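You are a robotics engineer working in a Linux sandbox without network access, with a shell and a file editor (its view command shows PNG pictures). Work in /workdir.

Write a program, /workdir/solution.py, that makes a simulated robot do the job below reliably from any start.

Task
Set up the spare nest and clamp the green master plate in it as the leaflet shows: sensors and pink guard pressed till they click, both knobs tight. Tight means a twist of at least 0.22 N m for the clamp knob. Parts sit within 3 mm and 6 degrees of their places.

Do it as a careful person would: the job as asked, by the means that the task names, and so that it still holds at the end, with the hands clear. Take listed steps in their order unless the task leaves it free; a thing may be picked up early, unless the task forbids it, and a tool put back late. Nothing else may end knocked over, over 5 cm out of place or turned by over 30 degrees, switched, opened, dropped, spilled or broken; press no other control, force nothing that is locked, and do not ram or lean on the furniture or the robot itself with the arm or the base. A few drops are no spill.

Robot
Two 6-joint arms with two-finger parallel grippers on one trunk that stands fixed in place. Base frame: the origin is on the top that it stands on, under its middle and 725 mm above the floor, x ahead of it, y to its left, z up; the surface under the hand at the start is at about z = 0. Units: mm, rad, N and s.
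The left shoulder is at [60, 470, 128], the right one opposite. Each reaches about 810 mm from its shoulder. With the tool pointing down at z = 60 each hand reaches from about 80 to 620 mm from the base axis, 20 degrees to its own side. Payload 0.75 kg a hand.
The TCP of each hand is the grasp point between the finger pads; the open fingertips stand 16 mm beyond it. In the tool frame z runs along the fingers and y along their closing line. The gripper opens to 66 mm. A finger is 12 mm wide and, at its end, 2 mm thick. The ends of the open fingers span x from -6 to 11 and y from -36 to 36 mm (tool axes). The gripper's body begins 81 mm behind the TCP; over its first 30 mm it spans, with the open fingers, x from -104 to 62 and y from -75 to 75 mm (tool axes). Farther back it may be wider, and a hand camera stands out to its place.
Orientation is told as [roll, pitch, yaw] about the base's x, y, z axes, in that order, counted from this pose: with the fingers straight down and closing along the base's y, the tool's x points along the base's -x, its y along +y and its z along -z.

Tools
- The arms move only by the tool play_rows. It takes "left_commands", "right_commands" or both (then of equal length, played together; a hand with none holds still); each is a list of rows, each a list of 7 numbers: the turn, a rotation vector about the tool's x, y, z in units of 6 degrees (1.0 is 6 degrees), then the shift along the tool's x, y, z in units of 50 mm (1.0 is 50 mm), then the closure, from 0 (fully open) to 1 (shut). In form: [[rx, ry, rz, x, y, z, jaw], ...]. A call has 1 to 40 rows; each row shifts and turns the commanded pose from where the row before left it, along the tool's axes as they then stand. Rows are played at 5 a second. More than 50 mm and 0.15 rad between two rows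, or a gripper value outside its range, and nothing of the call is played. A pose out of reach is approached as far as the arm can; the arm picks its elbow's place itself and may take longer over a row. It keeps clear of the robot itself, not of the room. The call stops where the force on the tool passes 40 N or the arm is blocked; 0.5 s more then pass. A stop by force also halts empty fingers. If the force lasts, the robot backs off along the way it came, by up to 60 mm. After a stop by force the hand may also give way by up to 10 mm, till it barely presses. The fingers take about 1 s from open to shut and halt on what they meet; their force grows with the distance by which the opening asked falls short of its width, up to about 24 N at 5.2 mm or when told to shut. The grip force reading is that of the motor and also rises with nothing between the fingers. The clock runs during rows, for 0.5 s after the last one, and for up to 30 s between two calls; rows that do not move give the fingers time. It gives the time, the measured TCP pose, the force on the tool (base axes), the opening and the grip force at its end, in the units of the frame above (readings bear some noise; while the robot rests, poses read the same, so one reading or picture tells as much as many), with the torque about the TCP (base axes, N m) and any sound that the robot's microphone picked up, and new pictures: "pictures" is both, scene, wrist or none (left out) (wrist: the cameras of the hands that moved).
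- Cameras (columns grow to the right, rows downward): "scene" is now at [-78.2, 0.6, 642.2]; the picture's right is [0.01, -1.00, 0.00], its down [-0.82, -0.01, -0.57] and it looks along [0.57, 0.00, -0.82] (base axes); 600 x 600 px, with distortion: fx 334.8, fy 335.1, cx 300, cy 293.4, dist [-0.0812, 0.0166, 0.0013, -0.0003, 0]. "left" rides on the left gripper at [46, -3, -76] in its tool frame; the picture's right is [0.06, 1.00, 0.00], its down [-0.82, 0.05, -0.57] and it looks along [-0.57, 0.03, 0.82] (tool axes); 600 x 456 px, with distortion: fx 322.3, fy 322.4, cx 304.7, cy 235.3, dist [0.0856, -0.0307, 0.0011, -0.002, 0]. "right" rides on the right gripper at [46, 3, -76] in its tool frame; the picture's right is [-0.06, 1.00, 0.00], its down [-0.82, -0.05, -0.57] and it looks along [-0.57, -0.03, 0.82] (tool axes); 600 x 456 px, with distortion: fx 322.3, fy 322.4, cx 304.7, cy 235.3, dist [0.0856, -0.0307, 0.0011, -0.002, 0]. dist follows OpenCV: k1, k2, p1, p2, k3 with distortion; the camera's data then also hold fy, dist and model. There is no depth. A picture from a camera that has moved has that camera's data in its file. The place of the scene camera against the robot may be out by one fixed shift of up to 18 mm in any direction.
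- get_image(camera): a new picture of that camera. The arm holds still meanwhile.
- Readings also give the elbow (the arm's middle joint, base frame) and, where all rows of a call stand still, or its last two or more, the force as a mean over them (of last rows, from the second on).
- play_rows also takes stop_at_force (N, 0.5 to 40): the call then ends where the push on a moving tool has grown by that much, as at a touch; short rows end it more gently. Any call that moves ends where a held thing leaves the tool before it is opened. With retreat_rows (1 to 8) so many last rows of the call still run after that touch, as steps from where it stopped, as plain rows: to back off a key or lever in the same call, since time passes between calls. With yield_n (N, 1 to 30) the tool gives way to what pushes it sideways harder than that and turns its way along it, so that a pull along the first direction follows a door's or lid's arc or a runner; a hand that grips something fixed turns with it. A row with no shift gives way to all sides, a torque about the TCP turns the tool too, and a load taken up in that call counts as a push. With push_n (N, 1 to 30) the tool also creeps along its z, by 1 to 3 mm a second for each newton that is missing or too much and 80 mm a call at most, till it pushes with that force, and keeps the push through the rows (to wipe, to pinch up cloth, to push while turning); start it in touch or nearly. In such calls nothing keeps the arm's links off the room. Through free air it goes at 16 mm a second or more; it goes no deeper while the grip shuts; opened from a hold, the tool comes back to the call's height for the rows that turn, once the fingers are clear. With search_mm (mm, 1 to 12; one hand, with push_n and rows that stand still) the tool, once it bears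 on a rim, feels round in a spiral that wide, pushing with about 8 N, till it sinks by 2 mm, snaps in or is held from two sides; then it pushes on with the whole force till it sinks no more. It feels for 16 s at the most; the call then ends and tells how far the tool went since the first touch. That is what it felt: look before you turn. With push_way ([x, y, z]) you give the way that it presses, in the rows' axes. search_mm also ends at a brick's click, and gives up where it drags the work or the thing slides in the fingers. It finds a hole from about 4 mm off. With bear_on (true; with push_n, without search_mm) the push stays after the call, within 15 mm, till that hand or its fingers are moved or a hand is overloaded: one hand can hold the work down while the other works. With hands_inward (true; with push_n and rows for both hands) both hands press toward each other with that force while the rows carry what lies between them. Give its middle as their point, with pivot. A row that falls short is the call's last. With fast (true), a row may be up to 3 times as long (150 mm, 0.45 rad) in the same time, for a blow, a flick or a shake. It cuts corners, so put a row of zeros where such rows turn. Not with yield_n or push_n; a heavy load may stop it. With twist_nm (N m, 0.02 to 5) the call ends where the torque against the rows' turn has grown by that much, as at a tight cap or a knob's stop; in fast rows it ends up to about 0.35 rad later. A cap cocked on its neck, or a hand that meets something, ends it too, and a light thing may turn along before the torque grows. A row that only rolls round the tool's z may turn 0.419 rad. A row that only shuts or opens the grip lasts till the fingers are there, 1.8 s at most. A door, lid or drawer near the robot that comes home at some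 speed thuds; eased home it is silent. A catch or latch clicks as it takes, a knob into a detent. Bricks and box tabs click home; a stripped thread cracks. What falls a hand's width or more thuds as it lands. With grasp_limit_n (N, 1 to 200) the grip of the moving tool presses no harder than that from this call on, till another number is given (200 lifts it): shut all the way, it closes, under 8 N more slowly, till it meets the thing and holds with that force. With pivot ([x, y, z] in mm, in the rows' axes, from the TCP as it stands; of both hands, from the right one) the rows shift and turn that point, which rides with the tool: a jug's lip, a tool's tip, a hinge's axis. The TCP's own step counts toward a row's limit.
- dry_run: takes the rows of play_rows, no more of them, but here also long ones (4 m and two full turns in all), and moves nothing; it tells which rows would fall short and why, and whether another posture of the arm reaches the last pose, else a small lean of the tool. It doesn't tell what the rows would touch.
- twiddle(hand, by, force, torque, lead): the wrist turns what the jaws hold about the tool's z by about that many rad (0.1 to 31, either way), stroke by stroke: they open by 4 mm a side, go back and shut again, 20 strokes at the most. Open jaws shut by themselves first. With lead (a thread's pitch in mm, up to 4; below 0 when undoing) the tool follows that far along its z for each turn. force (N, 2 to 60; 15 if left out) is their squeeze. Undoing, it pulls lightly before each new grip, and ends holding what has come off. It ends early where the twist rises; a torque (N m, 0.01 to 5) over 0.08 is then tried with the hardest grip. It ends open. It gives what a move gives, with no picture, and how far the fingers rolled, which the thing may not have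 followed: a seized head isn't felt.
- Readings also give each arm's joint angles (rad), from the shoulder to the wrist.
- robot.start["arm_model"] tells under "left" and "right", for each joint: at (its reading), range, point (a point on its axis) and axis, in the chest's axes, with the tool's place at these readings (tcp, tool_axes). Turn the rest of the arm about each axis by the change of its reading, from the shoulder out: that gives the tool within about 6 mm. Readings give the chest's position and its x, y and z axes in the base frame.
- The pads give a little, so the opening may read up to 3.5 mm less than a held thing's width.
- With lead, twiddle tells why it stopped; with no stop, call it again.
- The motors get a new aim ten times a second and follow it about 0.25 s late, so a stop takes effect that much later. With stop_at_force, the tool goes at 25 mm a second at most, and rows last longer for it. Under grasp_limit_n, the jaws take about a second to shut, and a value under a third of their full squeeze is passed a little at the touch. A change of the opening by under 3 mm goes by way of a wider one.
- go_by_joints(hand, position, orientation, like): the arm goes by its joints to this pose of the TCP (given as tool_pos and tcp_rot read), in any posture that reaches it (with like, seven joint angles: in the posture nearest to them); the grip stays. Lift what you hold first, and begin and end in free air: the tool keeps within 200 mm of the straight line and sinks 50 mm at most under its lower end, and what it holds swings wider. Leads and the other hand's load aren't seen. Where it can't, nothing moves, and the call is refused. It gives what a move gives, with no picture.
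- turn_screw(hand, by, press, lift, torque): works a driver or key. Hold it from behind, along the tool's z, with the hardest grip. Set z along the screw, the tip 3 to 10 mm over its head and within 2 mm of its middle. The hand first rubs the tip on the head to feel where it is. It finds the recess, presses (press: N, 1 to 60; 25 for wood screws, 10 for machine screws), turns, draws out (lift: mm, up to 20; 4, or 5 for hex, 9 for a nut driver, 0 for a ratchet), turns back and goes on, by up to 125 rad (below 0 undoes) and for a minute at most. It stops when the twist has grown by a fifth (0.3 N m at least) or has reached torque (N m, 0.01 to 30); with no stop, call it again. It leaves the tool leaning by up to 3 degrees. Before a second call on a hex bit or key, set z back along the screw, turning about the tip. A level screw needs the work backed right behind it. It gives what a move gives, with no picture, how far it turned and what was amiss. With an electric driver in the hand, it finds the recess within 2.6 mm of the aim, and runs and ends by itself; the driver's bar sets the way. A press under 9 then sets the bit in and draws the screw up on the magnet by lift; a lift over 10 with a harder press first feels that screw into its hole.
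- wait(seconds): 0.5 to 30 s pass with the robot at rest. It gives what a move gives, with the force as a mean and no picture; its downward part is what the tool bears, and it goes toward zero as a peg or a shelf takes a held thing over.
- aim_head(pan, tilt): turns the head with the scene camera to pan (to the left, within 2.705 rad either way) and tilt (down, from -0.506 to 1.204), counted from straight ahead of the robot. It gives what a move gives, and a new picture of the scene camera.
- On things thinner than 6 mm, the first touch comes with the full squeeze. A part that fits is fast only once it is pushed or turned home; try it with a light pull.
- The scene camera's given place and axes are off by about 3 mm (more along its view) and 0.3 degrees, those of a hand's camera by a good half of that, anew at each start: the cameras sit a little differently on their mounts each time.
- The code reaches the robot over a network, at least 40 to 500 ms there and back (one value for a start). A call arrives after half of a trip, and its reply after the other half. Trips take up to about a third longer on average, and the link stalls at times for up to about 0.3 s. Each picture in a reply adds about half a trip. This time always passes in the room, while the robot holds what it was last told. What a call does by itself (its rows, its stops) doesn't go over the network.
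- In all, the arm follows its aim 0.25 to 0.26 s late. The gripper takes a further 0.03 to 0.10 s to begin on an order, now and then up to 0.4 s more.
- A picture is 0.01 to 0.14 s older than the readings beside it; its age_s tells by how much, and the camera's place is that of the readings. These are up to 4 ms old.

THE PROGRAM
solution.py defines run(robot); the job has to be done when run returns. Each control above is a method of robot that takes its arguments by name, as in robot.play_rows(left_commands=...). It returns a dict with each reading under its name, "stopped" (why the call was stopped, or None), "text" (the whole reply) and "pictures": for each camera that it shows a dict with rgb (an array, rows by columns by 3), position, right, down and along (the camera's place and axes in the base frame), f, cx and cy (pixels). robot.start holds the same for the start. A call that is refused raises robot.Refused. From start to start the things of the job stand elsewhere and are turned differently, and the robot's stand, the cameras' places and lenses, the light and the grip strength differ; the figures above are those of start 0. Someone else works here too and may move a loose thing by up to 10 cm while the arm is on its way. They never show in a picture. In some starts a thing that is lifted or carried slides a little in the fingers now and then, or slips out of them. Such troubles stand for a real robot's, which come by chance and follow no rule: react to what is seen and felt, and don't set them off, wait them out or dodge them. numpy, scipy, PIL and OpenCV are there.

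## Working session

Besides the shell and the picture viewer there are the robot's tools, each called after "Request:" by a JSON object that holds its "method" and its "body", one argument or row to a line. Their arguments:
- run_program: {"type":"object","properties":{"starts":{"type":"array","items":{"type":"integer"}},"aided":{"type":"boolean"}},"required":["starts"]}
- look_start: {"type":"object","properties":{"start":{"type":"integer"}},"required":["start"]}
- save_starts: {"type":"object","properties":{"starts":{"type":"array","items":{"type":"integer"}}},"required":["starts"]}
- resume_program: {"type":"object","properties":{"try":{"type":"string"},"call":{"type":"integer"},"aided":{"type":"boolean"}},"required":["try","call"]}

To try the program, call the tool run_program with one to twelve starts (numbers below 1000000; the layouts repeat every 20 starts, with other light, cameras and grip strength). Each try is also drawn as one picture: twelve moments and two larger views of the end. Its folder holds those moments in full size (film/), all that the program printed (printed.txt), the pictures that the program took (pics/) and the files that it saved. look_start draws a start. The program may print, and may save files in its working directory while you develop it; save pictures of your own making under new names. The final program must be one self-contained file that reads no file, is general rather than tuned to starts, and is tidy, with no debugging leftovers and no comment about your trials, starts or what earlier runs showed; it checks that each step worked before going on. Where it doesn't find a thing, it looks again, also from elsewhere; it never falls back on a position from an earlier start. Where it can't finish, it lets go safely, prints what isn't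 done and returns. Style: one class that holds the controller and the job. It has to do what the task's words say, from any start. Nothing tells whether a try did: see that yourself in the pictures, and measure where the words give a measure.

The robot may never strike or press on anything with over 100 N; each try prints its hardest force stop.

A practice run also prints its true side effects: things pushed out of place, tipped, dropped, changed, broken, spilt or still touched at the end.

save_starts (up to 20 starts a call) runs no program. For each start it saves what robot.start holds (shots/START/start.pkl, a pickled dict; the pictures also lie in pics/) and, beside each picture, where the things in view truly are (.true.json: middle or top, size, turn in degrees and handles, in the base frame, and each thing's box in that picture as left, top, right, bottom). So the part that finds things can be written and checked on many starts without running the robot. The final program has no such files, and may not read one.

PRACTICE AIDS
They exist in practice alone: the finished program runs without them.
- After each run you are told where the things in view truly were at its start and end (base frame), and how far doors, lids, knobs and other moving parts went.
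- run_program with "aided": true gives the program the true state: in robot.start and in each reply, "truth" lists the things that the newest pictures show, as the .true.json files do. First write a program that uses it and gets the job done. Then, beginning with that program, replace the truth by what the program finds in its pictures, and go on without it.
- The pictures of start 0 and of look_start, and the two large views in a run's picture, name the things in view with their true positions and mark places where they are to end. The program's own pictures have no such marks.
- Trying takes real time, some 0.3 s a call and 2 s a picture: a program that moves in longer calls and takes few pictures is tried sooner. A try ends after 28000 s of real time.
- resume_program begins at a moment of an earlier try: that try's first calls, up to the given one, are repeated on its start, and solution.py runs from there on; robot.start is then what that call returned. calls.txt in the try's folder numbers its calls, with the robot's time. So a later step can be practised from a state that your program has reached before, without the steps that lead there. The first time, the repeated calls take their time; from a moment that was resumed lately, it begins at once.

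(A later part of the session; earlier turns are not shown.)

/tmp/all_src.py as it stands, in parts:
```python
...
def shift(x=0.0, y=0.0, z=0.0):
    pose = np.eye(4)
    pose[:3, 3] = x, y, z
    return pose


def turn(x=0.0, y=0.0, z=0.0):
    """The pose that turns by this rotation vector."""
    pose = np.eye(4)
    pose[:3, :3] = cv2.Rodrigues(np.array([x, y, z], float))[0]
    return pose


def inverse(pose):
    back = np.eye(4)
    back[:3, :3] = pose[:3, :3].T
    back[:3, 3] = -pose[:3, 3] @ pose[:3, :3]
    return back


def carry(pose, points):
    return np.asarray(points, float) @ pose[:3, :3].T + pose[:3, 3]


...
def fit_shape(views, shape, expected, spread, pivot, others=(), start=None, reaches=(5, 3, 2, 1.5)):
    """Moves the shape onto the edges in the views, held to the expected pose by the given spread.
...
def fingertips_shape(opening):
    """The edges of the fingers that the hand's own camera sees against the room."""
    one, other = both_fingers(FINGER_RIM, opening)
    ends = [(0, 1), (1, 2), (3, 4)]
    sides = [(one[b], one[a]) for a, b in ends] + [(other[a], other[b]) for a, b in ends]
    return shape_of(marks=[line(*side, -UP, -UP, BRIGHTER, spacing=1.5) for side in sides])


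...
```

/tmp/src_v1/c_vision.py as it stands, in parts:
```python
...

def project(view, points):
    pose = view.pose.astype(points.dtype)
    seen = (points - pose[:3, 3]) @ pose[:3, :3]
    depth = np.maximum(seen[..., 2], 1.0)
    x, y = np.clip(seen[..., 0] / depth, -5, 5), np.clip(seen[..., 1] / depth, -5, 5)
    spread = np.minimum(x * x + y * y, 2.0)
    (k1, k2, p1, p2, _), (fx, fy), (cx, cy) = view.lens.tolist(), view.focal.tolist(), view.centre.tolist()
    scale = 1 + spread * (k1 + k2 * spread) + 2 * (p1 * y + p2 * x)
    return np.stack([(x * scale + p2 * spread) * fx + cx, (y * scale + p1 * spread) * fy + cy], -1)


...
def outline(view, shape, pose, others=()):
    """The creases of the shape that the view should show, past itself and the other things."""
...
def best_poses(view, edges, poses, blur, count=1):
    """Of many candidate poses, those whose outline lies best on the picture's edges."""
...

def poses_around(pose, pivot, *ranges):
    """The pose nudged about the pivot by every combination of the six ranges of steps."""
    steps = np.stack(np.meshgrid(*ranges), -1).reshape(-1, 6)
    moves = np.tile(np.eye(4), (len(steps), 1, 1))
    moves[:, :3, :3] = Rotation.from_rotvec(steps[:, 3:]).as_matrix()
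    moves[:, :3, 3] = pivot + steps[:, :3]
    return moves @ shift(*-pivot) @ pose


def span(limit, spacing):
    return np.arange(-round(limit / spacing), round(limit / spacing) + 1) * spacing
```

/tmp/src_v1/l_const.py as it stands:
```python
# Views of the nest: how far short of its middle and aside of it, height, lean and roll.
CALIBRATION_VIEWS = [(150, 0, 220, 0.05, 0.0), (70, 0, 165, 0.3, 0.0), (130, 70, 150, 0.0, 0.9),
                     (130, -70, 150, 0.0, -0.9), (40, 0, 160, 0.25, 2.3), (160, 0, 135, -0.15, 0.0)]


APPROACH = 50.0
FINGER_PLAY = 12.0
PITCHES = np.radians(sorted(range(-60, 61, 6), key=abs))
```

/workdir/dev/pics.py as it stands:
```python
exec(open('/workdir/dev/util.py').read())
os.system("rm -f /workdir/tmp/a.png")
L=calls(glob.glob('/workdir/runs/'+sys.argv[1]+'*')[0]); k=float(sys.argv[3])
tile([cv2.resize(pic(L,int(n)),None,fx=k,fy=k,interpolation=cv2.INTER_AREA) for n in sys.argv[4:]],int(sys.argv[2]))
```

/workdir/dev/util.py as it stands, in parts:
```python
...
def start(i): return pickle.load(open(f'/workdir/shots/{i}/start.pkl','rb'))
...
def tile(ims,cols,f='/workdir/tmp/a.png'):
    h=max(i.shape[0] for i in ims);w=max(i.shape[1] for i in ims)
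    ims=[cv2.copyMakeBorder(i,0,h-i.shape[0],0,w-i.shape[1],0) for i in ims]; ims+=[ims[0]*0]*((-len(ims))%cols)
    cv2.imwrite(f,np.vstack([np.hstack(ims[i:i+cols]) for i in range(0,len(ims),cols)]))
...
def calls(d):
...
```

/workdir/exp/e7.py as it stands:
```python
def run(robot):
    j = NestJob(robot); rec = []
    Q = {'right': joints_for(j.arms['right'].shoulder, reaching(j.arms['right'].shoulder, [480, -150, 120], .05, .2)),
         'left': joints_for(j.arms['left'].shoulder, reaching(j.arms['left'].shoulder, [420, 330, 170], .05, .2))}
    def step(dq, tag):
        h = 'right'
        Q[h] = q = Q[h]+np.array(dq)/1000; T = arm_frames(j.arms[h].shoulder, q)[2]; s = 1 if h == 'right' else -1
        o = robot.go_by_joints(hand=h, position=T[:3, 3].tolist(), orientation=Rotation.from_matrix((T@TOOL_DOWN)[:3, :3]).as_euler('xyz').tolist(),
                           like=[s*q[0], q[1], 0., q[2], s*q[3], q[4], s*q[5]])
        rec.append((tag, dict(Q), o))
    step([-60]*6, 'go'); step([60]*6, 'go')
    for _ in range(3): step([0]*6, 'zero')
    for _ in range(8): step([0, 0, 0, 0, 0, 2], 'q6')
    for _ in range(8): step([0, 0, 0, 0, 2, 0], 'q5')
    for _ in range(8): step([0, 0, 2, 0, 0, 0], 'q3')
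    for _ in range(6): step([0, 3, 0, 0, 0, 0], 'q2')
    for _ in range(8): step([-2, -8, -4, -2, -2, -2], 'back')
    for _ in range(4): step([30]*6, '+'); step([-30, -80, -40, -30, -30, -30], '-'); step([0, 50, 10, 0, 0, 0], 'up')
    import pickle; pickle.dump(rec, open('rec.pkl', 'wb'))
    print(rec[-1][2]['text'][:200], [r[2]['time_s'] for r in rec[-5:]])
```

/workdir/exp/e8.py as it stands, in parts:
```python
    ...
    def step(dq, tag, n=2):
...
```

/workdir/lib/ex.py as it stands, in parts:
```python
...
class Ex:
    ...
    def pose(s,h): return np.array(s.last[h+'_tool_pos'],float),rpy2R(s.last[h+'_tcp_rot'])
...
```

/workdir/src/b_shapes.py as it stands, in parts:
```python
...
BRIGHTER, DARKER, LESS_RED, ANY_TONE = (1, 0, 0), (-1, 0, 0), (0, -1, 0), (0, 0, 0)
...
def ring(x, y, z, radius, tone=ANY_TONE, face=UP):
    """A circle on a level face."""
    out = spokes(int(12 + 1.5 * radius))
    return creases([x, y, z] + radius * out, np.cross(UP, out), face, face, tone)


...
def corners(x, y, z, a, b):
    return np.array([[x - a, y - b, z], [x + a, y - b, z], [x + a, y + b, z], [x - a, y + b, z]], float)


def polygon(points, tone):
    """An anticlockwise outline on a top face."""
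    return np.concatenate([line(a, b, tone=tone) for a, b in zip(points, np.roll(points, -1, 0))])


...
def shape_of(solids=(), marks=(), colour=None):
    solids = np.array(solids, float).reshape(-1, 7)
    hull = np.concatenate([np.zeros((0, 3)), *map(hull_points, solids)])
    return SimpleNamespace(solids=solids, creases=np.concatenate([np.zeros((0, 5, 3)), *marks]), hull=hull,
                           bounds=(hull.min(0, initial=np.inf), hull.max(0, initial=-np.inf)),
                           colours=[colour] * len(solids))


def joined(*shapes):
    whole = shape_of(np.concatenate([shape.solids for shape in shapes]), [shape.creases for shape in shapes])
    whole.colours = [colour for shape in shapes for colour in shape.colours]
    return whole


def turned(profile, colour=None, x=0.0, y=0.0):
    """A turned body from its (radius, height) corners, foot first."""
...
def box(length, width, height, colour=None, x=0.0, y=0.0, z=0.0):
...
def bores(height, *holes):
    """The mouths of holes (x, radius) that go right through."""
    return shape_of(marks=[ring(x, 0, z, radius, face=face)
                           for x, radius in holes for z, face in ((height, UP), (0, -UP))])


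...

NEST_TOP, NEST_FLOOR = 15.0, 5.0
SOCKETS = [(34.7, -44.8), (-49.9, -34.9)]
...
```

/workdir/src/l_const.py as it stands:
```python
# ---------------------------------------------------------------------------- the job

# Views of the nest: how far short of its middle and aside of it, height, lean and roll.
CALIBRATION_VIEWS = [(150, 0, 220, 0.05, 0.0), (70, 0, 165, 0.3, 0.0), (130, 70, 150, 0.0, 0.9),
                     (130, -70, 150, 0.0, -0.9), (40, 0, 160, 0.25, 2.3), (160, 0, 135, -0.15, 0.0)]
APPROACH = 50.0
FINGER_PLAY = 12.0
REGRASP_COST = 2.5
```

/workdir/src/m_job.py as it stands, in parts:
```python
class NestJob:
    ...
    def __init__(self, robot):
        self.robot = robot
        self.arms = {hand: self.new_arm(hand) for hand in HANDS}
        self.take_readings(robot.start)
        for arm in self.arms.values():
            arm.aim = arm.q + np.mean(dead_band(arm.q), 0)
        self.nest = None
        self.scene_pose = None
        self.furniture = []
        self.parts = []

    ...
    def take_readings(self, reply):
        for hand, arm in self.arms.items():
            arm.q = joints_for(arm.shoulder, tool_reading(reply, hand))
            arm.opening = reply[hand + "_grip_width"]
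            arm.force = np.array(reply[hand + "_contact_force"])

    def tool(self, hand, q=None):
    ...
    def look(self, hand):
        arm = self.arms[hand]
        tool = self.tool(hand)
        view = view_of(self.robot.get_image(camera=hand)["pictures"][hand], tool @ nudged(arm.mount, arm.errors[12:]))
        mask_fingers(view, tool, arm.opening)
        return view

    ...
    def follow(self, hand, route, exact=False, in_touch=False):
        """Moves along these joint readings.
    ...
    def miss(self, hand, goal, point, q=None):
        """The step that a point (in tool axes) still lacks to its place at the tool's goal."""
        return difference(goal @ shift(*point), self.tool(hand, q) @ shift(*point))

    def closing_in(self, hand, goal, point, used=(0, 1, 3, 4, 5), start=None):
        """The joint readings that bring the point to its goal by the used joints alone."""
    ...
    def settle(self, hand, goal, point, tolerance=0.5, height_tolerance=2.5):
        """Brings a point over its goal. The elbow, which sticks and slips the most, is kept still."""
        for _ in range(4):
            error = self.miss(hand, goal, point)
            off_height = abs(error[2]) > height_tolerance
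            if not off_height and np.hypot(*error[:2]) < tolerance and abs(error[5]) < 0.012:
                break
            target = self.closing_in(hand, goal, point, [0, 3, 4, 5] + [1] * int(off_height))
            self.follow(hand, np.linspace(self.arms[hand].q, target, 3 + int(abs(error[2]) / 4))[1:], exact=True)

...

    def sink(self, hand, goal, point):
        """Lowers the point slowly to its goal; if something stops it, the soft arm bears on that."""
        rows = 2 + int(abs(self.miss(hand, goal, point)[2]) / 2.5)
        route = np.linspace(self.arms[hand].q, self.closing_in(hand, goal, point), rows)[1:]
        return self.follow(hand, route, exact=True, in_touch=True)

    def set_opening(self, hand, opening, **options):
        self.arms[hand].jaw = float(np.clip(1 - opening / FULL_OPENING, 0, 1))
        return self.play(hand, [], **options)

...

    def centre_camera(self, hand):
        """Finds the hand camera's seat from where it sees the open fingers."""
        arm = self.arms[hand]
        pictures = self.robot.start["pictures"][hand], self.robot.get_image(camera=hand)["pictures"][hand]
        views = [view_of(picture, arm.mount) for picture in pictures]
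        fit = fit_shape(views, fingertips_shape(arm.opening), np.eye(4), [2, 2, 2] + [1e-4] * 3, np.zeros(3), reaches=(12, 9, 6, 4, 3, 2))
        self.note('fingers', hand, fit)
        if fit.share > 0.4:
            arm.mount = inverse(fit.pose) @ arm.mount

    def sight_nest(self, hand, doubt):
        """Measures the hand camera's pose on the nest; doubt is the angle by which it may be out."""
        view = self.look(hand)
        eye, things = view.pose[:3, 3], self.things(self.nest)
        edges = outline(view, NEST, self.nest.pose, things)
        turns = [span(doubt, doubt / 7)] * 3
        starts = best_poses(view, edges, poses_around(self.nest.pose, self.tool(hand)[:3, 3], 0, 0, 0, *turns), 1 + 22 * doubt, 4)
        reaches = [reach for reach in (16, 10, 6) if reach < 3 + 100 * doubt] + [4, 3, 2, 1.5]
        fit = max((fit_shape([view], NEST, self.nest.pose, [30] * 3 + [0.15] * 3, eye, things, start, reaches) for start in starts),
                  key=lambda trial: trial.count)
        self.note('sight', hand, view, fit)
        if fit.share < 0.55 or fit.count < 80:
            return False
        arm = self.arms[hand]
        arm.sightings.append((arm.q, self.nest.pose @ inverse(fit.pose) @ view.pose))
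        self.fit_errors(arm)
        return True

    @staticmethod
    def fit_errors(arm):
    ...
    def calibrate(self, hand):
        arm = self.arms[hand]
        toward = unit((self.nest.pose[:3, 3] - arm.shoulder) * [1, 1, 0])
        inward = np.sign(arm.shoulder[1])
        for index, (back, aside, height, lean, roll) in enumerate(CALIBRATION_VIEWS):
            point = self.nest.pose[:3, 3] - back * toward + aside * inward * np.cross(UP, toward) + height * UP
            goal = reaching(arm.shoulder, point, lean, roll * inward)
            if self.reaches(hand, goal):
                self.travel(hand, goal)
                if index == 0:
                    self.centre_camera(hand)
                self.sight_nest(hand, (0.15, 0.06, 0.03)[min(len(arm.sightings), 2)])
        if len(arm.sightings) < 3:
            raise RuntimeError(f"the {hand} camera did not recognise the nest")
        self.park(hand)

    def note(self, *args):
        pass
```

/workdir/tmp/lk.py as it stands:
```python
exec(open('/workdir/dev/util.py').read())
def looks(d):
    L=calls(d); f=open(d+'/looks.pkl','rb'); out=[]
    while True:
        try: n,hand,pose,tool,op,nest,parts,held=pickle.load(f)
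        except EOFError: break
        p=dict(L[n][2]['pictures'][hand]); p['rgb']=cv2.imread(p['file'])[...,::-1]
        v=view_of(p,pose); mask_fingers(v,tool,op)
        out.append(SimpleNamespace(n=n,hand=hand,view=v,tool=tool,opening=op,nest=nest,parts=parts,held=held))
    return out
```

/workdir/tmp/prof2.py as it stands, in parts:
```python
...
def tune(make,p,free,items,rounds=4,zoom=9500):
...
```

View /workdir/tmp/a.png

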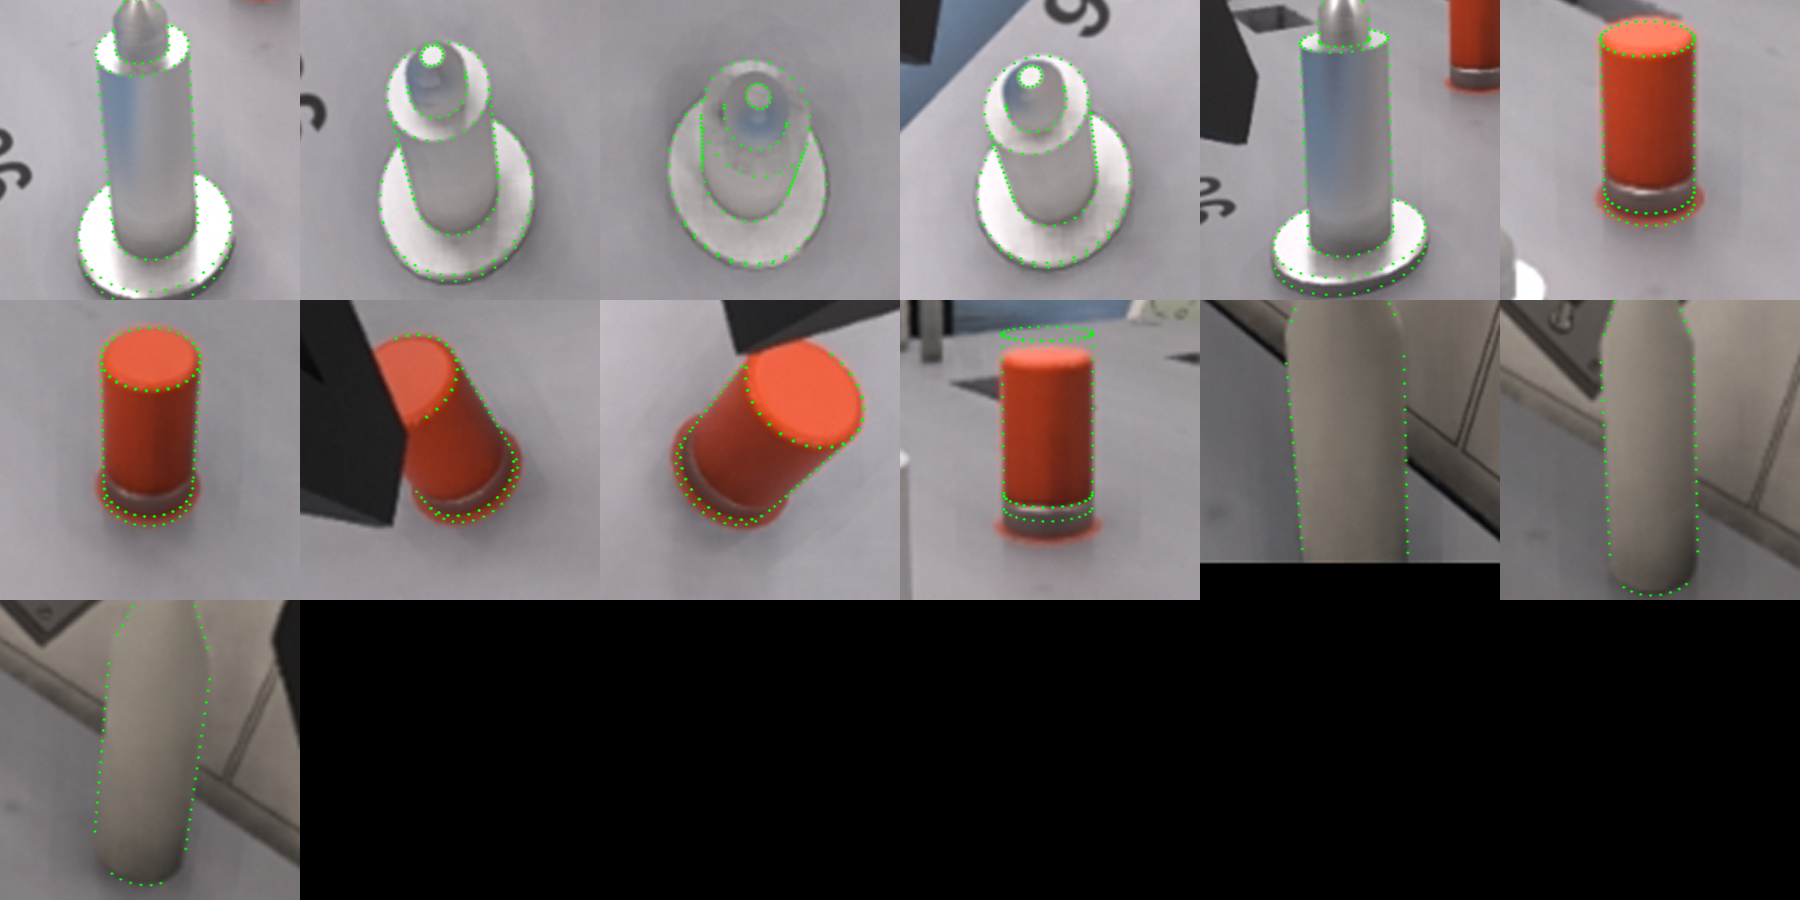

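```bash
cd /workdir && python - <<'EOF'
s=open('src/b_shapes.py').read()
i=s.index('NEST_TOP, NEST_FLOOR')
s=s[:i]+'''NEST_TOP, NEST_FLOOR = 16.0, 5.0
SOCKETS = [(35.1, -45.0), (-50.0, -35.0)]
POCKETS = {"long block": (90.0, 54.8, 7.3, 36.3), "medium block": (7.0, 67.8, 9.3, 28.3),
           "short block": (-77.0, 77.7, 11.3, 20.3)}
PIN_HOLES = [(94.9, -95.6), (-116.0, -95.6), (-116.0, 21.3)]
POST_HOLES = [(127.5, 49.8), (127.5, -40.1)]
STUD_X, STUD_Y, DOWEL_Y, STUD_TOP = 10.0, 132.1, 157.1, 86.0
PLATE_SEAT, PLATE_TOP = (4.3, -0.2, 55.0), 3.0
SLOT_ANGLES = [-0.3, 29.5, -30.0, -44.2, -59.0, -89.7, -134.6, -150.0, 180.4, 149.0, 135.4, 119.4]


def nest_shape():
    marks = [polygon(corners(0, 0, NEST_TOP, 144.9, 175.0), DARKER),
             ring(-80, 143, NEST_TOP, 21.65, DARKER), ring(-80, 143, NEST_TOP, 24.0, BRIGHTER)]
    marks += [polygon(corners(x, y, NEST_TOP, a, b), BRIGHTER) for x, y, a, b in POCKETS.values()]
    marks += [ring(x, y, NEST_TOP, 10.4, LESS_RED) for x, y in SOCKETS]
    marks += [ring(x, y, NEST_TOP, 5.05, BRIGHTER) for x, y in PIN_HOLES]
    marks += [ring(x, y, NEST_TOP, 3.9, BRIGHTER) for x, y in POST_HOLES]
    marks += [ring(x, y, NEST_TOP, radius, tone) for x, y, _ in corners(0.3, 0, 0, 127.3, 158.2)
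              for radius, tone in ((2.3, BRIGHTER), (5.7, DARKER))]
    studs = [turned([(3.7, NEST_TOP), (3.7, STUD_TOP - 0.8), (3.0, STUD_TOP)], "grey", STUD_X, side * STUD_Y)
             for side in (-1, 1)]
    dowels = [shape_of([(1, STUD_X, side * DOWEL_Y, NEST_TOP, 72.5, 3.0, 3.0)], colour="grey") for side in (-1, 1)]
    return joined(shape_of([(0, 0, 0, 0, NEST_TOP, 145, 175)], marks, "grey"), *studs, *dowels)


def plate_shape():
    """The master plate, with its origin under the boss."""
    rim = [(113.7, -111.2), (113.7, 111.5), (-209.3, 111.5), (-209.3, 76.3), (-132.1, 76.3), (-132.1, -111.2)]
    marks = [polygon(np.array([(x, y, PLATE_TOP + 1.1) for x, y in rim]), ANY_TONE), ring(-81.2, 0.8, PLATE_TOP + 1, 7.4, DARKER)]
    marks += [ring(x - PLATE_SEAT[0], y - PLATE_SEAT[1], PLATE_TOP, 5.1) for x, y in PIN_HOLES]
    marks += [ring(x, y, PLATE_TOP, 2.8, BRIGHTER) for x, y in ((36.6, 72.3), (18.0, 72.5), (37.8, 41.1), (18.2, 40.8))]
    marks += [polygon(carry(turn(z=np.radians(angle)), corners(48.5, 0, PLATE_TOP, 11, 0.9)), BRIGHTER)[np.r_[:6, 8:14]]
              for angle in SLOT_ANGLES]
    sheet = shape_of([(0, -9.2, 0.15, 0, PLATE_TOP, 122.9, 111.35), (0, -170.7, 93.9, 0, PLATE_TOP, 38.6, 17.6)], marks, "green")
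    return joined(sheet, turned([(7.3, PLATE_TOP), (4.3, PLATE_TOP + 2.6), (3.7, PLATE_TOP + 10.4)], "green"))


NEST = nest_shape()
SHAPES = {
    "sensor": joined(turned([(4.5, 0), (5, 1), (5, 11), (9, 11), (9, 15.4)], "steel"), turned([(9, 15.4), (9, 44.4), (8.5, 45)], "orange")),
    "long block": box(72, 14, 50, "grey"),
    "medium block": box(56, 18, 50, "grey"),
    "short block": box(40, 22, 50, "grey"),
    "pin": turned([(4.5, 0), (4.5, 11), (13.5, 11), (13.5, 14), (7.5, 14), (7.5, 50), (4.4, 50), (4.4, 54), (1.9, 58.5)], "steel"),
    "post": turned([(2.8, 0), (3.7, 1.75), (3.7, 11), (8, 11), (8, 56.6), (2.95, 71)], "white"),
    "pillar": joined(box(53, 24, 43, "black"), bores(43, (-12.5, 4.5), (12.5, 4.5))),
    "plate": plate_shape(),
    "finger": joined(box(71, 22, 10, "red"), bores(10, (0, 4.5), (25, 3.5))),
    "collar": joined(turned([(11, 0), (11, 9)], "brass"), bores(9, (0, 4.4))),
    "knob": turned([(8.6, 0), (8.6, 13.1), (16.7, 13.1), (16.7, 25.1), (13.15, 27.9)], "black"),
    "guard": turned([(12, 0), (12, 19), (10.5, 20.5)], "pink"),
}


'''
open('src/b_shapes.py','w').write(s)
EOF
python - <<'EOF'
exec(open('/workdir/tmp/prof2.py').read())
sp=[.3,.3,.01,.005,.005,.001]
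def its(K,shape,xy,z=5):
    out=[]
    for k in K:
        oth=[SimpleNamespace(shape=SHAPES[a],pose=b) for a,b in k.parts]
        f=fit_shape([k.view],NEST,k.nest,[4]*3+[.02]*3,carry(k.nest,[*xy,16]),oth,reaches=(8,6,4,3,2,1.5)); print('%.2f'%f.share,f.count,f.step[:3],np.sqrt(np.diag(f.covariance))[:3])
        if f.count>60 and f.share>.6: out.append((k.view,sp,f.pose@shift(*xy,z)))
    return out
K=looks('/workdir/runs/014_start0')[-5:]
mk=lambda f,rf,r,zs,rt,zt,r2,ze:turned([(rf,11),(rf,f),(r,f),(r,zs),(rt,zs),(rt,zt),(r2,ze)])
p=dict(f=14,rf=13.5,r=7.5,zs=50,rt=4.4,zt=54,r2=1.9,ze=58.5)
ims=tune(mk,p,['f','zs','ze','r','rf','rt','zt','r2'],its(K,mk(**p),(-116,-95.6)),zoom=11000)
mk=lambda rb,zb,r,c,h:joined(turned([(rb,11),(rb,zb)]),turned([(r,zb),(r,h-c),(r-c,h)]))
p=dict(rb=9,zb=15.4,r=9,c=.6,h=45)
ims+=tune(mk,p,['h','r','rb','zb','c'],its(K,mk(**p),(-50,-35)))
K=looks('/workdir/runs/014_start80')[-3:]
mk=lambda r,zc,rt,zb,rb:turned([(rb,11),(r,zb),(r,zc),(rt,71)])
p=dict(r=8,zc=56.6,rt=2.95,zb=12.6,rb=6.5)
ims+=tune(mk,p,['r','zc','rt','zb','rb'],its(K,mk(**p),(127.5,-40.1)),zoom=13000)
tile([cv2.resize(i,None,fx=.8,fy=.8,interpolation=cv2.INTER_AREA) for i in ims],7)
EOF
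```

```text
0.86 419 [ 1.2   0.41 -2.82] [0.16 0.12 0.32]
0.90 486 [ 0.58  0.75 -2.76] [0.15 0.11 0.28]
0.86 279 [ 0.72  0.31 -2.48] [0.09 0.11 0.16]
0.93 149 [ 0.26  0.86 -2.85] [0.18 0.18 0.38]
0.78 346 [ 3.03  0.48 -3.03] [0.15 0.11 0.3 ]
0 0.482 {'f': 13.4, 'rf': 13.5, 'r': 6.9, 'zs': 48.8, 'rt': 3.8, 'zt': 54.6, 'r2': 1.9, 'ze': 58.5}
1 0.633 {'f': 13.4, 'rf': 13.9, 'r': 7.3, 'zs': 48.8, 'rt': 4.2, 'zt': 54.6, 'r2': 1.5, 'ze': 58.5}
2 0.668 {'f': 13.4, 'rf': 13.9, 'r': 7.3, 'zs': 48.8, 'rt': 4.2, 'zt': 54.35, 'r2': 1.5, 'ze': 58.25}
3 0.671 {'f': 13.4, 'rf': 13.9, 'r': 7.15, 'zs': 48.8, 'rt': 4.2, 'zt': 54.35, 'r2': 1.5, 'ze': 58.4}
[array([297.5 , -49.3 ,   2.18]), array([296.63, -49.09,   2.24]), array([296.68, -50.02,   2.52]), array([295.81, -49.18,   2.15]), array([299.36, -49.35,   1.98])]
0.86 419 [ 1.5   0.08 -3.01] [0.13 0.09 0.22]
0.90 486 [ 0.71  0.59 -2.82] [0.11 0.07 0.19]
0.86 279 [ 0.82  0.2  -2.37] [0.11 0.07 0.12]
0.92 148 [ 0.31  0.79 -3.17] [0.13 0.16 0.22]
0.79 349 [ 3.72 -0.25 -2.76] [0.13 0.09 0.2 ]
0 0.631 {'rb': 9.0, 'zb': 15.4, 'r': 9.0, 'c': 0.0, 'h': 44.4}
1 0.645 {'rb': 9.0, 'zb': 15.8, 'r': 9.0, 'c': 0.0, 'h': 44.4}
2 0.704 {'rb': 8.75, 'zb': 15.55, 'r': 8.75, 'c': 0.0, 'h': 44.4}
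3 0.718 {'rb': 8.75, 'zb': 15.85, 'r': 8.75, 'c': 0.0, 'h': 44.4}
[array([363.91,  10.25,   1.99]), array([363.  ,  10.66,   2.18]), array([363.1 ,  10.13,   2.63]), array([362.44,  10.68,   1.83]), array([366.33,  10.  ,   2.24])]
0.21 16 [1.06 1.04 2.35] [0.97 1.67 1.65]
0.42 57 [-5.65 -4.52  3.29] [0.26 0.73 0.38]
0.98 198 [-2.94  2.39 -2.79] [0.13 0.17 0.26]
0 0.67 {'r': 8.0, 'zc': 56.0, 'rt': 2.95, 'zb': 11.4, 'rb': 5.3}
1 0.701 {'r': 8.0, 'zc': 56.0, 'rt': 2.95, 'zb': 11.0, 'rb': 4.5}
2 0.697 {'r': 8.0, 'zc': 56.0, 'rt': 2.95, 'zb': 11.0, 'rb': 4.0}
3 0.702 {'r': 8.0, 'zc': 56.0, 'rt': 2.95, 'zb': 11.0, 'rb': 3.7}
[array([520.99,  22.  ,   2.21])]
```

```bash
cd /workdir && python - <<'EOF'
import re
s=open('src/b_shapes.py').read()
s=s.replace("PLATE_SEAT, PLATE_TOP = (4.3, -0.2, 55.0), 3.0","PLATE_SEAT, PLATE_TOP = (4.3, -0.2, 54.0), 4.8")
s=s.replace('''joined(turned([(4.5, 0), (5, 1), (5, 11), (9, 11), (9, 15.4)], "steel"), turned([(9, 15.4), (9, 44.4), (8.5, 45)], "orange"))''','''joined(turned([(4.5, 0), (5, 1), (5, 11), (8.85, 11), (8.85, 15.8)], "grey"), turned([(8.85, 15.8), (8.85, 44.6)], "orange"))''')
s=s.replace('''turned([(4.5, 0), (4.5, 11), (13.5, 11), (13.5, 14), (7.5, 14), (7.5, 50), (4.4, 50), (4.4, 54), (1.9, 58.5)], "steel")''','''turned([(4.7, 0), (4.7, 11), (13.5, 11), (13.5, 13.5), (7.25, 13.5), (7.25, 49), (4.2, 49), (4.2, 54.3), (1.5, 58.4)], "grey")''')
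s=s.replace('''(8, 56.6), (2.95, 71)], "white")''','''(8, 56.2), (2.95, 71)], "grey")''')
open('src/b_shapes.py','w').write(s)
EOF
python dev/pics.py 014_start40 3 0.9 87 109 167 195 60 140; grep -n "" runs/014_start40/notes.txt | grep -v "share" | cut -c1-140 | sed -n 1,70p
```

```text
1:4 fingers right 0.9150943396226415 [-1.23 -1.41  0.09]
2:18 fingers left 0.9952830188679245 [ 1.02 -1.33 -3.29]
3:30 plan medium block right 3.07 lean 0 w 18.0 [ 297.77 -482.79   50.  ] [210. -40.  50.] False
5:35 pre [-0.79  1.61  0.38] [ 0.16  0.94 -0.15]
7:43 plan medium block left 0.36 lean 5 w 18.0 [210. -40.  50.] [418.54 106.79  55.  ] True
9:50 pre [-0.13  0.08  1.11] [0.69 0.11 0.  ]
13:57 above (0, 0) [ 0.29  0.16 13.43] [-0.49 -0.59 -0.03] q3 1.28 lead2 -6 
14:58   sunk [ 0.86 -1.19  1.03] [-0.45  0.02  0.05] q3 1.28 lead2 -2 
17:59   seen [ 0.04 -1.49  1.49] [-0.27 -0.04 -0.13] q3 1.28 lead2 -2 
20:64 above (0, 0) [ 0.21  0.36 13.6 ] [-0.19 -0.25 -0.1 ] q3 1.27 lead2 -6 
23:65   seen [-0.27 -0.05 13.32] [-0.38 -0.26 -0.24] q3 1.27 lead2 -6 
24:66   sunk [ 0.47 -1.59  1.56] [ 0.09 -0.13 -0.2 ] q3 1.27 lead2 -1 
27:73 above (1, 0) [ 0.9  -1.36 16.79] [-0.72 -0.54 -0.26] q3 1.27 lead2 -45 
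28:74   sunk [ 0.97 -2.03  1.06] [-0.16  0.06  0.05] q3 1.27 lead2 -2 
31:79 above (-1, 0) [-1.2  -0.29 13.12] [-0.28 -0.21 -0.03] q3 1.29 lead2 -5 
34:80   seen [-1.88 -0.33 13.4 ] [-0.2  -0.2  -0.07] q3 1.29 lead2 -5 
35:81   sunk [ 0.28 -1.38  1.16] [-0.05 -0.08 -0.06] q3 1.29 lead2 -1 
38:85 above (0, 1) [ 0.11  1.36 13.18] [-0.18 -0.28 -0.15] q3 1.29 lead2 -6 
39:86   sunk [ 0.46 -3.55  6.22] [-0.87 -0.42 -0.07] q3 1.29 lead2 10 
42:87   seen [-0.23 -3.3   6.45] [-0.61 -0.41 -0.15] q3 1.29 lead2 10 
45:94 above (0, -1) [ 0.09 -1.67 16.05] [-0.57 -0.54  0.16] q3 1.30 lead2 -46 
48:95   seen [-0.47 -0.95 16.16] [-0.47 -0.55  0.08] q3 1.30 lead2 -46 
49:96   sunk [ 1.04 -2.12  6.  ] [-0.38 -0.06 -0.31] q3 1.29 lead2 6 
52:97   seen [ 0.1  -1.26  6.05] [-0.37  0.12 -0.19] q3 1.29 lead2 6 
55:103 above (0, 0) [ 0.2  -0.35 14.52] [-0.46 -0.38 -0.4 ] q3 1.30 lead2 -49 
56:104   sunk [ 0.3  -0.75  6.49] [-0.05 -0.29 -0.49] q3 1.30 lead2 10 
59:105   seen [-0.08 -0.85  6.25] [ 0.05 -0.28 -0.64] q3 1.30 lead2 10 
60:106 search [ 0.21 -3.89  4.51] [-0.47 -0.75  0.34] q3 1.31 lead2 -26 the left tool went since the first touch: [-0.4, -3.0, -1.7]
62:109 plan long block right 3.05 lean 0 w 14.0 [ 333.77 -232.79   50.  ] [210. -40.  50.] False
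64:115 pre [0.12 1.07 1.6 ] [0.4  0.26 0.29]
66:123 plan long block left 0.38 lean 5 w 14.0 [210. -40.  50.] [501.1   93.59  55.  ] True
68:128 pre [ 0.84 -1.8   7.28] [-1.01 -0.4   0.23]
72:138 above (0, 0) [ 1.57  0.15 14.78] [-0.4  -0.89  0.01] q3 0.89 lead2 -12 
73:139   sunk [ 1.13 -0.66 10.31] [-0.56 -0.5  -0.57] q3 0.89 lead2 13 
76:140   seen [ 1.06 -0.44 10.32] [-0.01 -0.52 -0.47] q3 0.89 lead2 13 
79:146 above (0, 0) [-0.44 -0.2  13.03] [-0.49 -0.31  0.18] q3 0.90 lead2 -14 
82:147   seen [-0.57 -0.14 12.88] [-0.1  -0.29  0.32] q3 0.90 lead2 -14 
83:148   sunk [ 0.19 -2.26 -0.95] [-0.3   0.06 -0.14] q3 0.90 lead2 -7 
86:155 above (1, 0) [ 0.84 -1.21 13.9 ] [-0.5  -0.27  0.11] q3 0.88 lead2 -14 
87:156   sunk [ 1.04 -0.99  9.56] [-0.22 -0.25 -0.57] q3 0.88 lead2 12 
90:157   seen [ 0.86 -0.84  9.27] [ 0.31 -0.23 -0.56] q3 0.88 lead2 12 
93:164 above (-1, 0) [-1.28  0.52 16.92] [-0.25 -0.59 -0.15] q3 0.91 lead2 -48 
96:165   seen [-1.64  0.51 17.  ] [ 0.08 -0.51 -0.03] q3 0.91 lead2 -48 
97:166   sunk [ 0.43 -1.58  6.5 ] [-0.46 -0.32 -0.2 ] q3 0.91 lead2 6 
100:167   seen [-0.13 -1.69  6.58] [ 1.93 -0.39 -0.21] q3 0.91 lead2 6 
103:174 above (0, 1) [-0.75  2.33 14.22] [-0.01 -0.08  0.11] q3 0.96 lead2 -6 
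104:175   sunk [0.51 0.14 4.63] [-0.12 -0.02 -0.04] q3 0.96 lead2 3 
107:182 above (0, -1) [-0.36 -1.61 16.96] [-0.28 -0.5   0.28] q3 0.96 lead2 -47 
110:183   seen [-0.44 -1.54 17.15] [ 0.12 -0.49  0.38] q3 0.96 lead2 -47 
111:184   sunk [ 0.26 -3.27  4.  ] [-0.34  0.16 -0.22] q3 0.96 lead2 1 
114:191 above (0, 0) [-0.44  0.61 12.97] [ 0.02 -0.39 -0.38] q3 0.98 lead2 -7 
115:192   sunk [ 0.66 -0.86  4.52] [-0.25  0.01 -0.35] q3 0.97 lead2 1 
```

View /workdir/tmp/a.png

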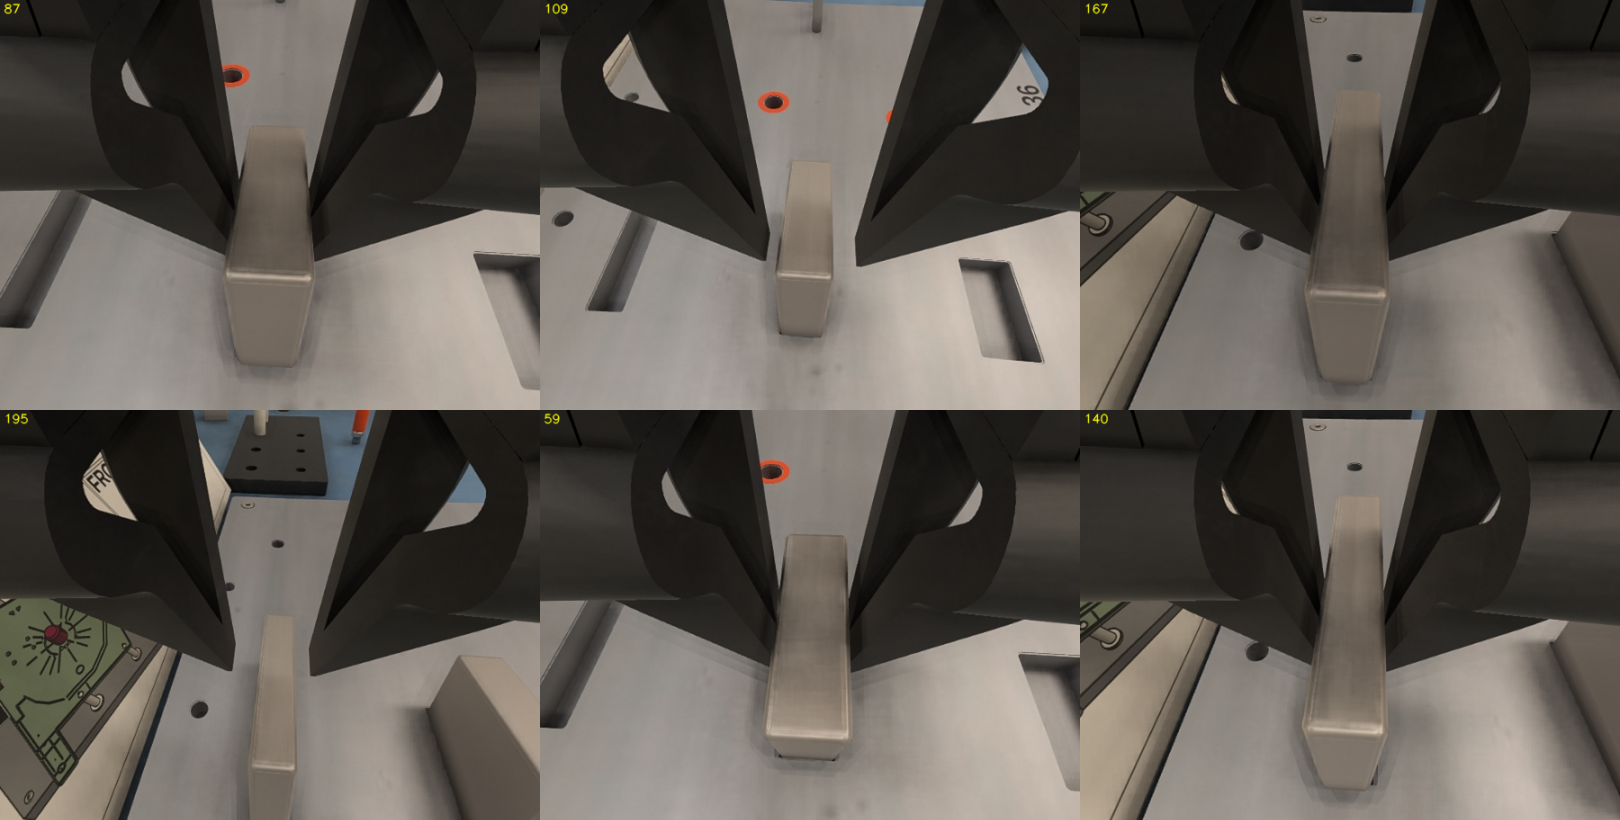

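```bash
cd /workdir && python - <<'EOF'
s=open('src/c_vision.py').read()
s=s.replace('''def poses_around(''','''def best_fit(views, shape, expected, spread, pivot, others, ranges, reaches=(4, 3, 2, 1.5), count=3):
    """Fits from the expected pose and from the best of a grid of steps; a far fit must be clearly better."""
    edges = outline(views[0], shape, expected, others)
    if len(edges) < 10:
        return SimpleNamespace(pose=expected, share=0.0, count=0, step=np.zeros(6))
    starts = best_poses(views[0], edges, poses_around(expected, pivot, *ranges), 1.5, count)
    fits = [fit_shape(views, shape, expected, spread, pivot, others, start, reaches) for start in (expected, *starts)]
    return max(fits, key=lambda fit: fit.count * fit.share * (1.15 if fit is fits[0] else 1))


def poses_around(''')
s=s.replace('''def project(view''','''def seen_from(view, pose, **changes):
    return SimpleNamespace(**{**vars(view), "pose": pose, **changes})


def project(view''')
open('src/c_vision.py','w').write(s)

s=open('src/m_job.py').read()
a=s.index('    def sink(self'); b=s.index('    def set_opening')
s=s[:a]+'''    def sink(self, hand, goal, point, stir=0.0, turns=2.5):
        """Lowers the point slowly to its goal; if something stops it, the soft arm bears on that.

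        With stir, the point circles in a spiral that wide over the last millimetres, to find a hole.
        """
        drop, end = -self.miss(hand, goal, point)[2], self.closing_in(hand, goal, point)
        wrist = 0, 3, 4, 5
        probes = [(goal, wrist), (shift(x=1) @ goal, wrist), (shift(y=1) @ goal, wrist), (shift(z=1) @ goal, (1, *wrist))]
        base, *ways = (self.closing_in(hand, probe, point, used, end) for probe, used in probes)
        last = min(drop, STIR_DEPTH) * bool(stir)
        steps = [(0, 0, height) for height in np.linspace(drop, last, 3 + int(abs(drop - last) / 2.5))[1:]]
        for share in np.linspace(0, 1, int(8 * turns) + 1)[1:] if stir else ():
            radius, angle = stir * (0.25 + 0.75 * share), 2 * np.pi * turns * share
            steps.append((radius * np.cos(angle), radius * np.sin(angle), last * (1 - share)))
        route = end + np.array(steps + [(0, 0, 0)] * bool(stir)) @ (np.array(ways) - base)
        return self.follow(hand, route, exact=True, in_touch=True)

'''+s[b:]
a=s.index('    def centre_camera'); b=s.index('    def sight_nest')
s=s[:a]+'''    def centre_camera(self, hand, views):
        """Finds the hand camera's seat from where it sees the open fingers."""
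        arm = self.arms[hand]
        views = [seen_from(view, arm.mount, free=np.ones_like(view.free)) for view in views]
        fit = best_fit(views, fingertips_shape(arm.opening), np.eye(4), [2, 2, 2] + [1e-4] * 3, np.zeros(3), (),
                       (span(5, 0.5), span(4, 0.5), span(6, 1), 0, 0, 0), count=8)
        self.note('fingers', hand, fit)
        if fit.share > 0.6:
            arm.mount = inverse(fit.pose) @ arm.mount

'''+s[b:]
s=s.replace('''    def sight_nest(self, hand, doubt):''','''    def sight_nest(self, hand, view, doubt):''').replace('''        view = self.look(hand)
        eye, things''','''        eye, things''')
s=s.replace('''        if fit.share < 0.55 or fit.count < 80:
            return False
        arm = self.arms[hand]
        arm.sightings.append((arm.q, self.nest.pose @ inverse(fit.pose) @ view.pose))
        self.fit_errors(arm)
        return True
''','''        if fit.share > 0.55 and fit.count > 80:
            arm = self.arms[hand]
            arm.sightings.append((arm.q, self.nest.pose @ inverse(fit.pose) @ view.pose))
            self.fit_errors(arm)
''')
s=s.replace('''        for index, (back, aside, height, lean, roll) in enumerate(CALIBRATION_VIEWS):''','''        views = []
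        for back, aside, height, lean, roll in CALIBRATION_VIEWS:''')
s=s.replace('''                if index == 0:
                    self.centre_camera(hand)
                self.sight_nest(hand, (0.15''','''                views.append(self.look(hand))
                self.sight_nest(hand, views[-1], (0.15''')
s=s.replace('''did not recognise the nest")
''','''did not recognise the nest")
        self.centre_camera(hand, views)
        self.fit_errors(arm)
''')
s=s.replace('''        for _ in range(4):
            error = self.miss(hand, goal, point)
            off_height''','''        for _ in range(3):
            error = self.miss(hand, goal, point)
            off_height''')
s=s.replace('''            arm.force = np.array(reply[hand + "_contact_force"])
''','''        self.clicks += "heard: snap" in reply["text"]
''').replace('''        self.robot = robot
''','''        self.robot = robot
        self.clicks = 0
''')
open('src/m_job.py','w').write(s)
s=open('src/l_const.py').read()
s=s.replace("REGRASP_COST","STIR_DEPTH = 4.5\nREGRASP_COST")
open('src/l_const.py','w').write(s)
EOF
python - <<'EOF'
exec(open('/workdir/dev/util.py').read())
print(start(0).keys())
import re
S=set()
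for d in glob.glob('/workdir/runs/01[34]*'):
    for n,a,o in calls(d):
        if isinstance(o,dict):
            S|=set(o.keys())
            for l in o.get('text','').split('\n'):
                if 'heard' in l: print(d[-10:],n,l, o.get('heard'))
print(S)
EOF
```

```text
dict_keys(['stopped', 'text', 'time_s', 'left_tool_pos', 'left_tcp_rot', 'left_contact_force', 'left_torque', 'left_grip_width', 'left_grasp_force', 'left_joint angles', 'left_elbow', 'right_tool_pos', 'right_tcp_rot', 'right_contact_force', 'right_torque', 'right_grip_width', 'right_grasp_force', 'right_joint angles', 'right_elbow', 'chest position', 'chest axes', 'head pan, tilt', 'pictures', 'arm_model'])
014_start0 play_rows heard: snap snap
013_start0 play_rows heard: snap snap
{'right_contact_force', 'chest axes', 'right_torque', 'left_joint angles', "right joints allow a turn about the tool's z of", 'time_s', 'arm_model', 'left_grip_width', 'truth', 'left_tool_pos', 'left_grasp_force', 'stopped in row 10 (right hand)', "left joints allow a turn about the tool's z of", 'stopped', 'head pan, tilt', 'left_tcp_rot', 'left_elbow', 'taken', 'left_torque', 'left_mean force', 'stopped in row 2 (right hand)', 'the left tool went since the first touch', 'right_grip_width', 'heard', 'chest position', 'left_contact_force', 'right_joint angles', 'right_elbow', 'text', 'right hand out of reach, approached as far as the arm can', 'the right tool went since the first touch', 'right_mean force', 'right_tcp_rot', 'right_tool_pos', 'right_grasp_force', 'pictures'}
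```

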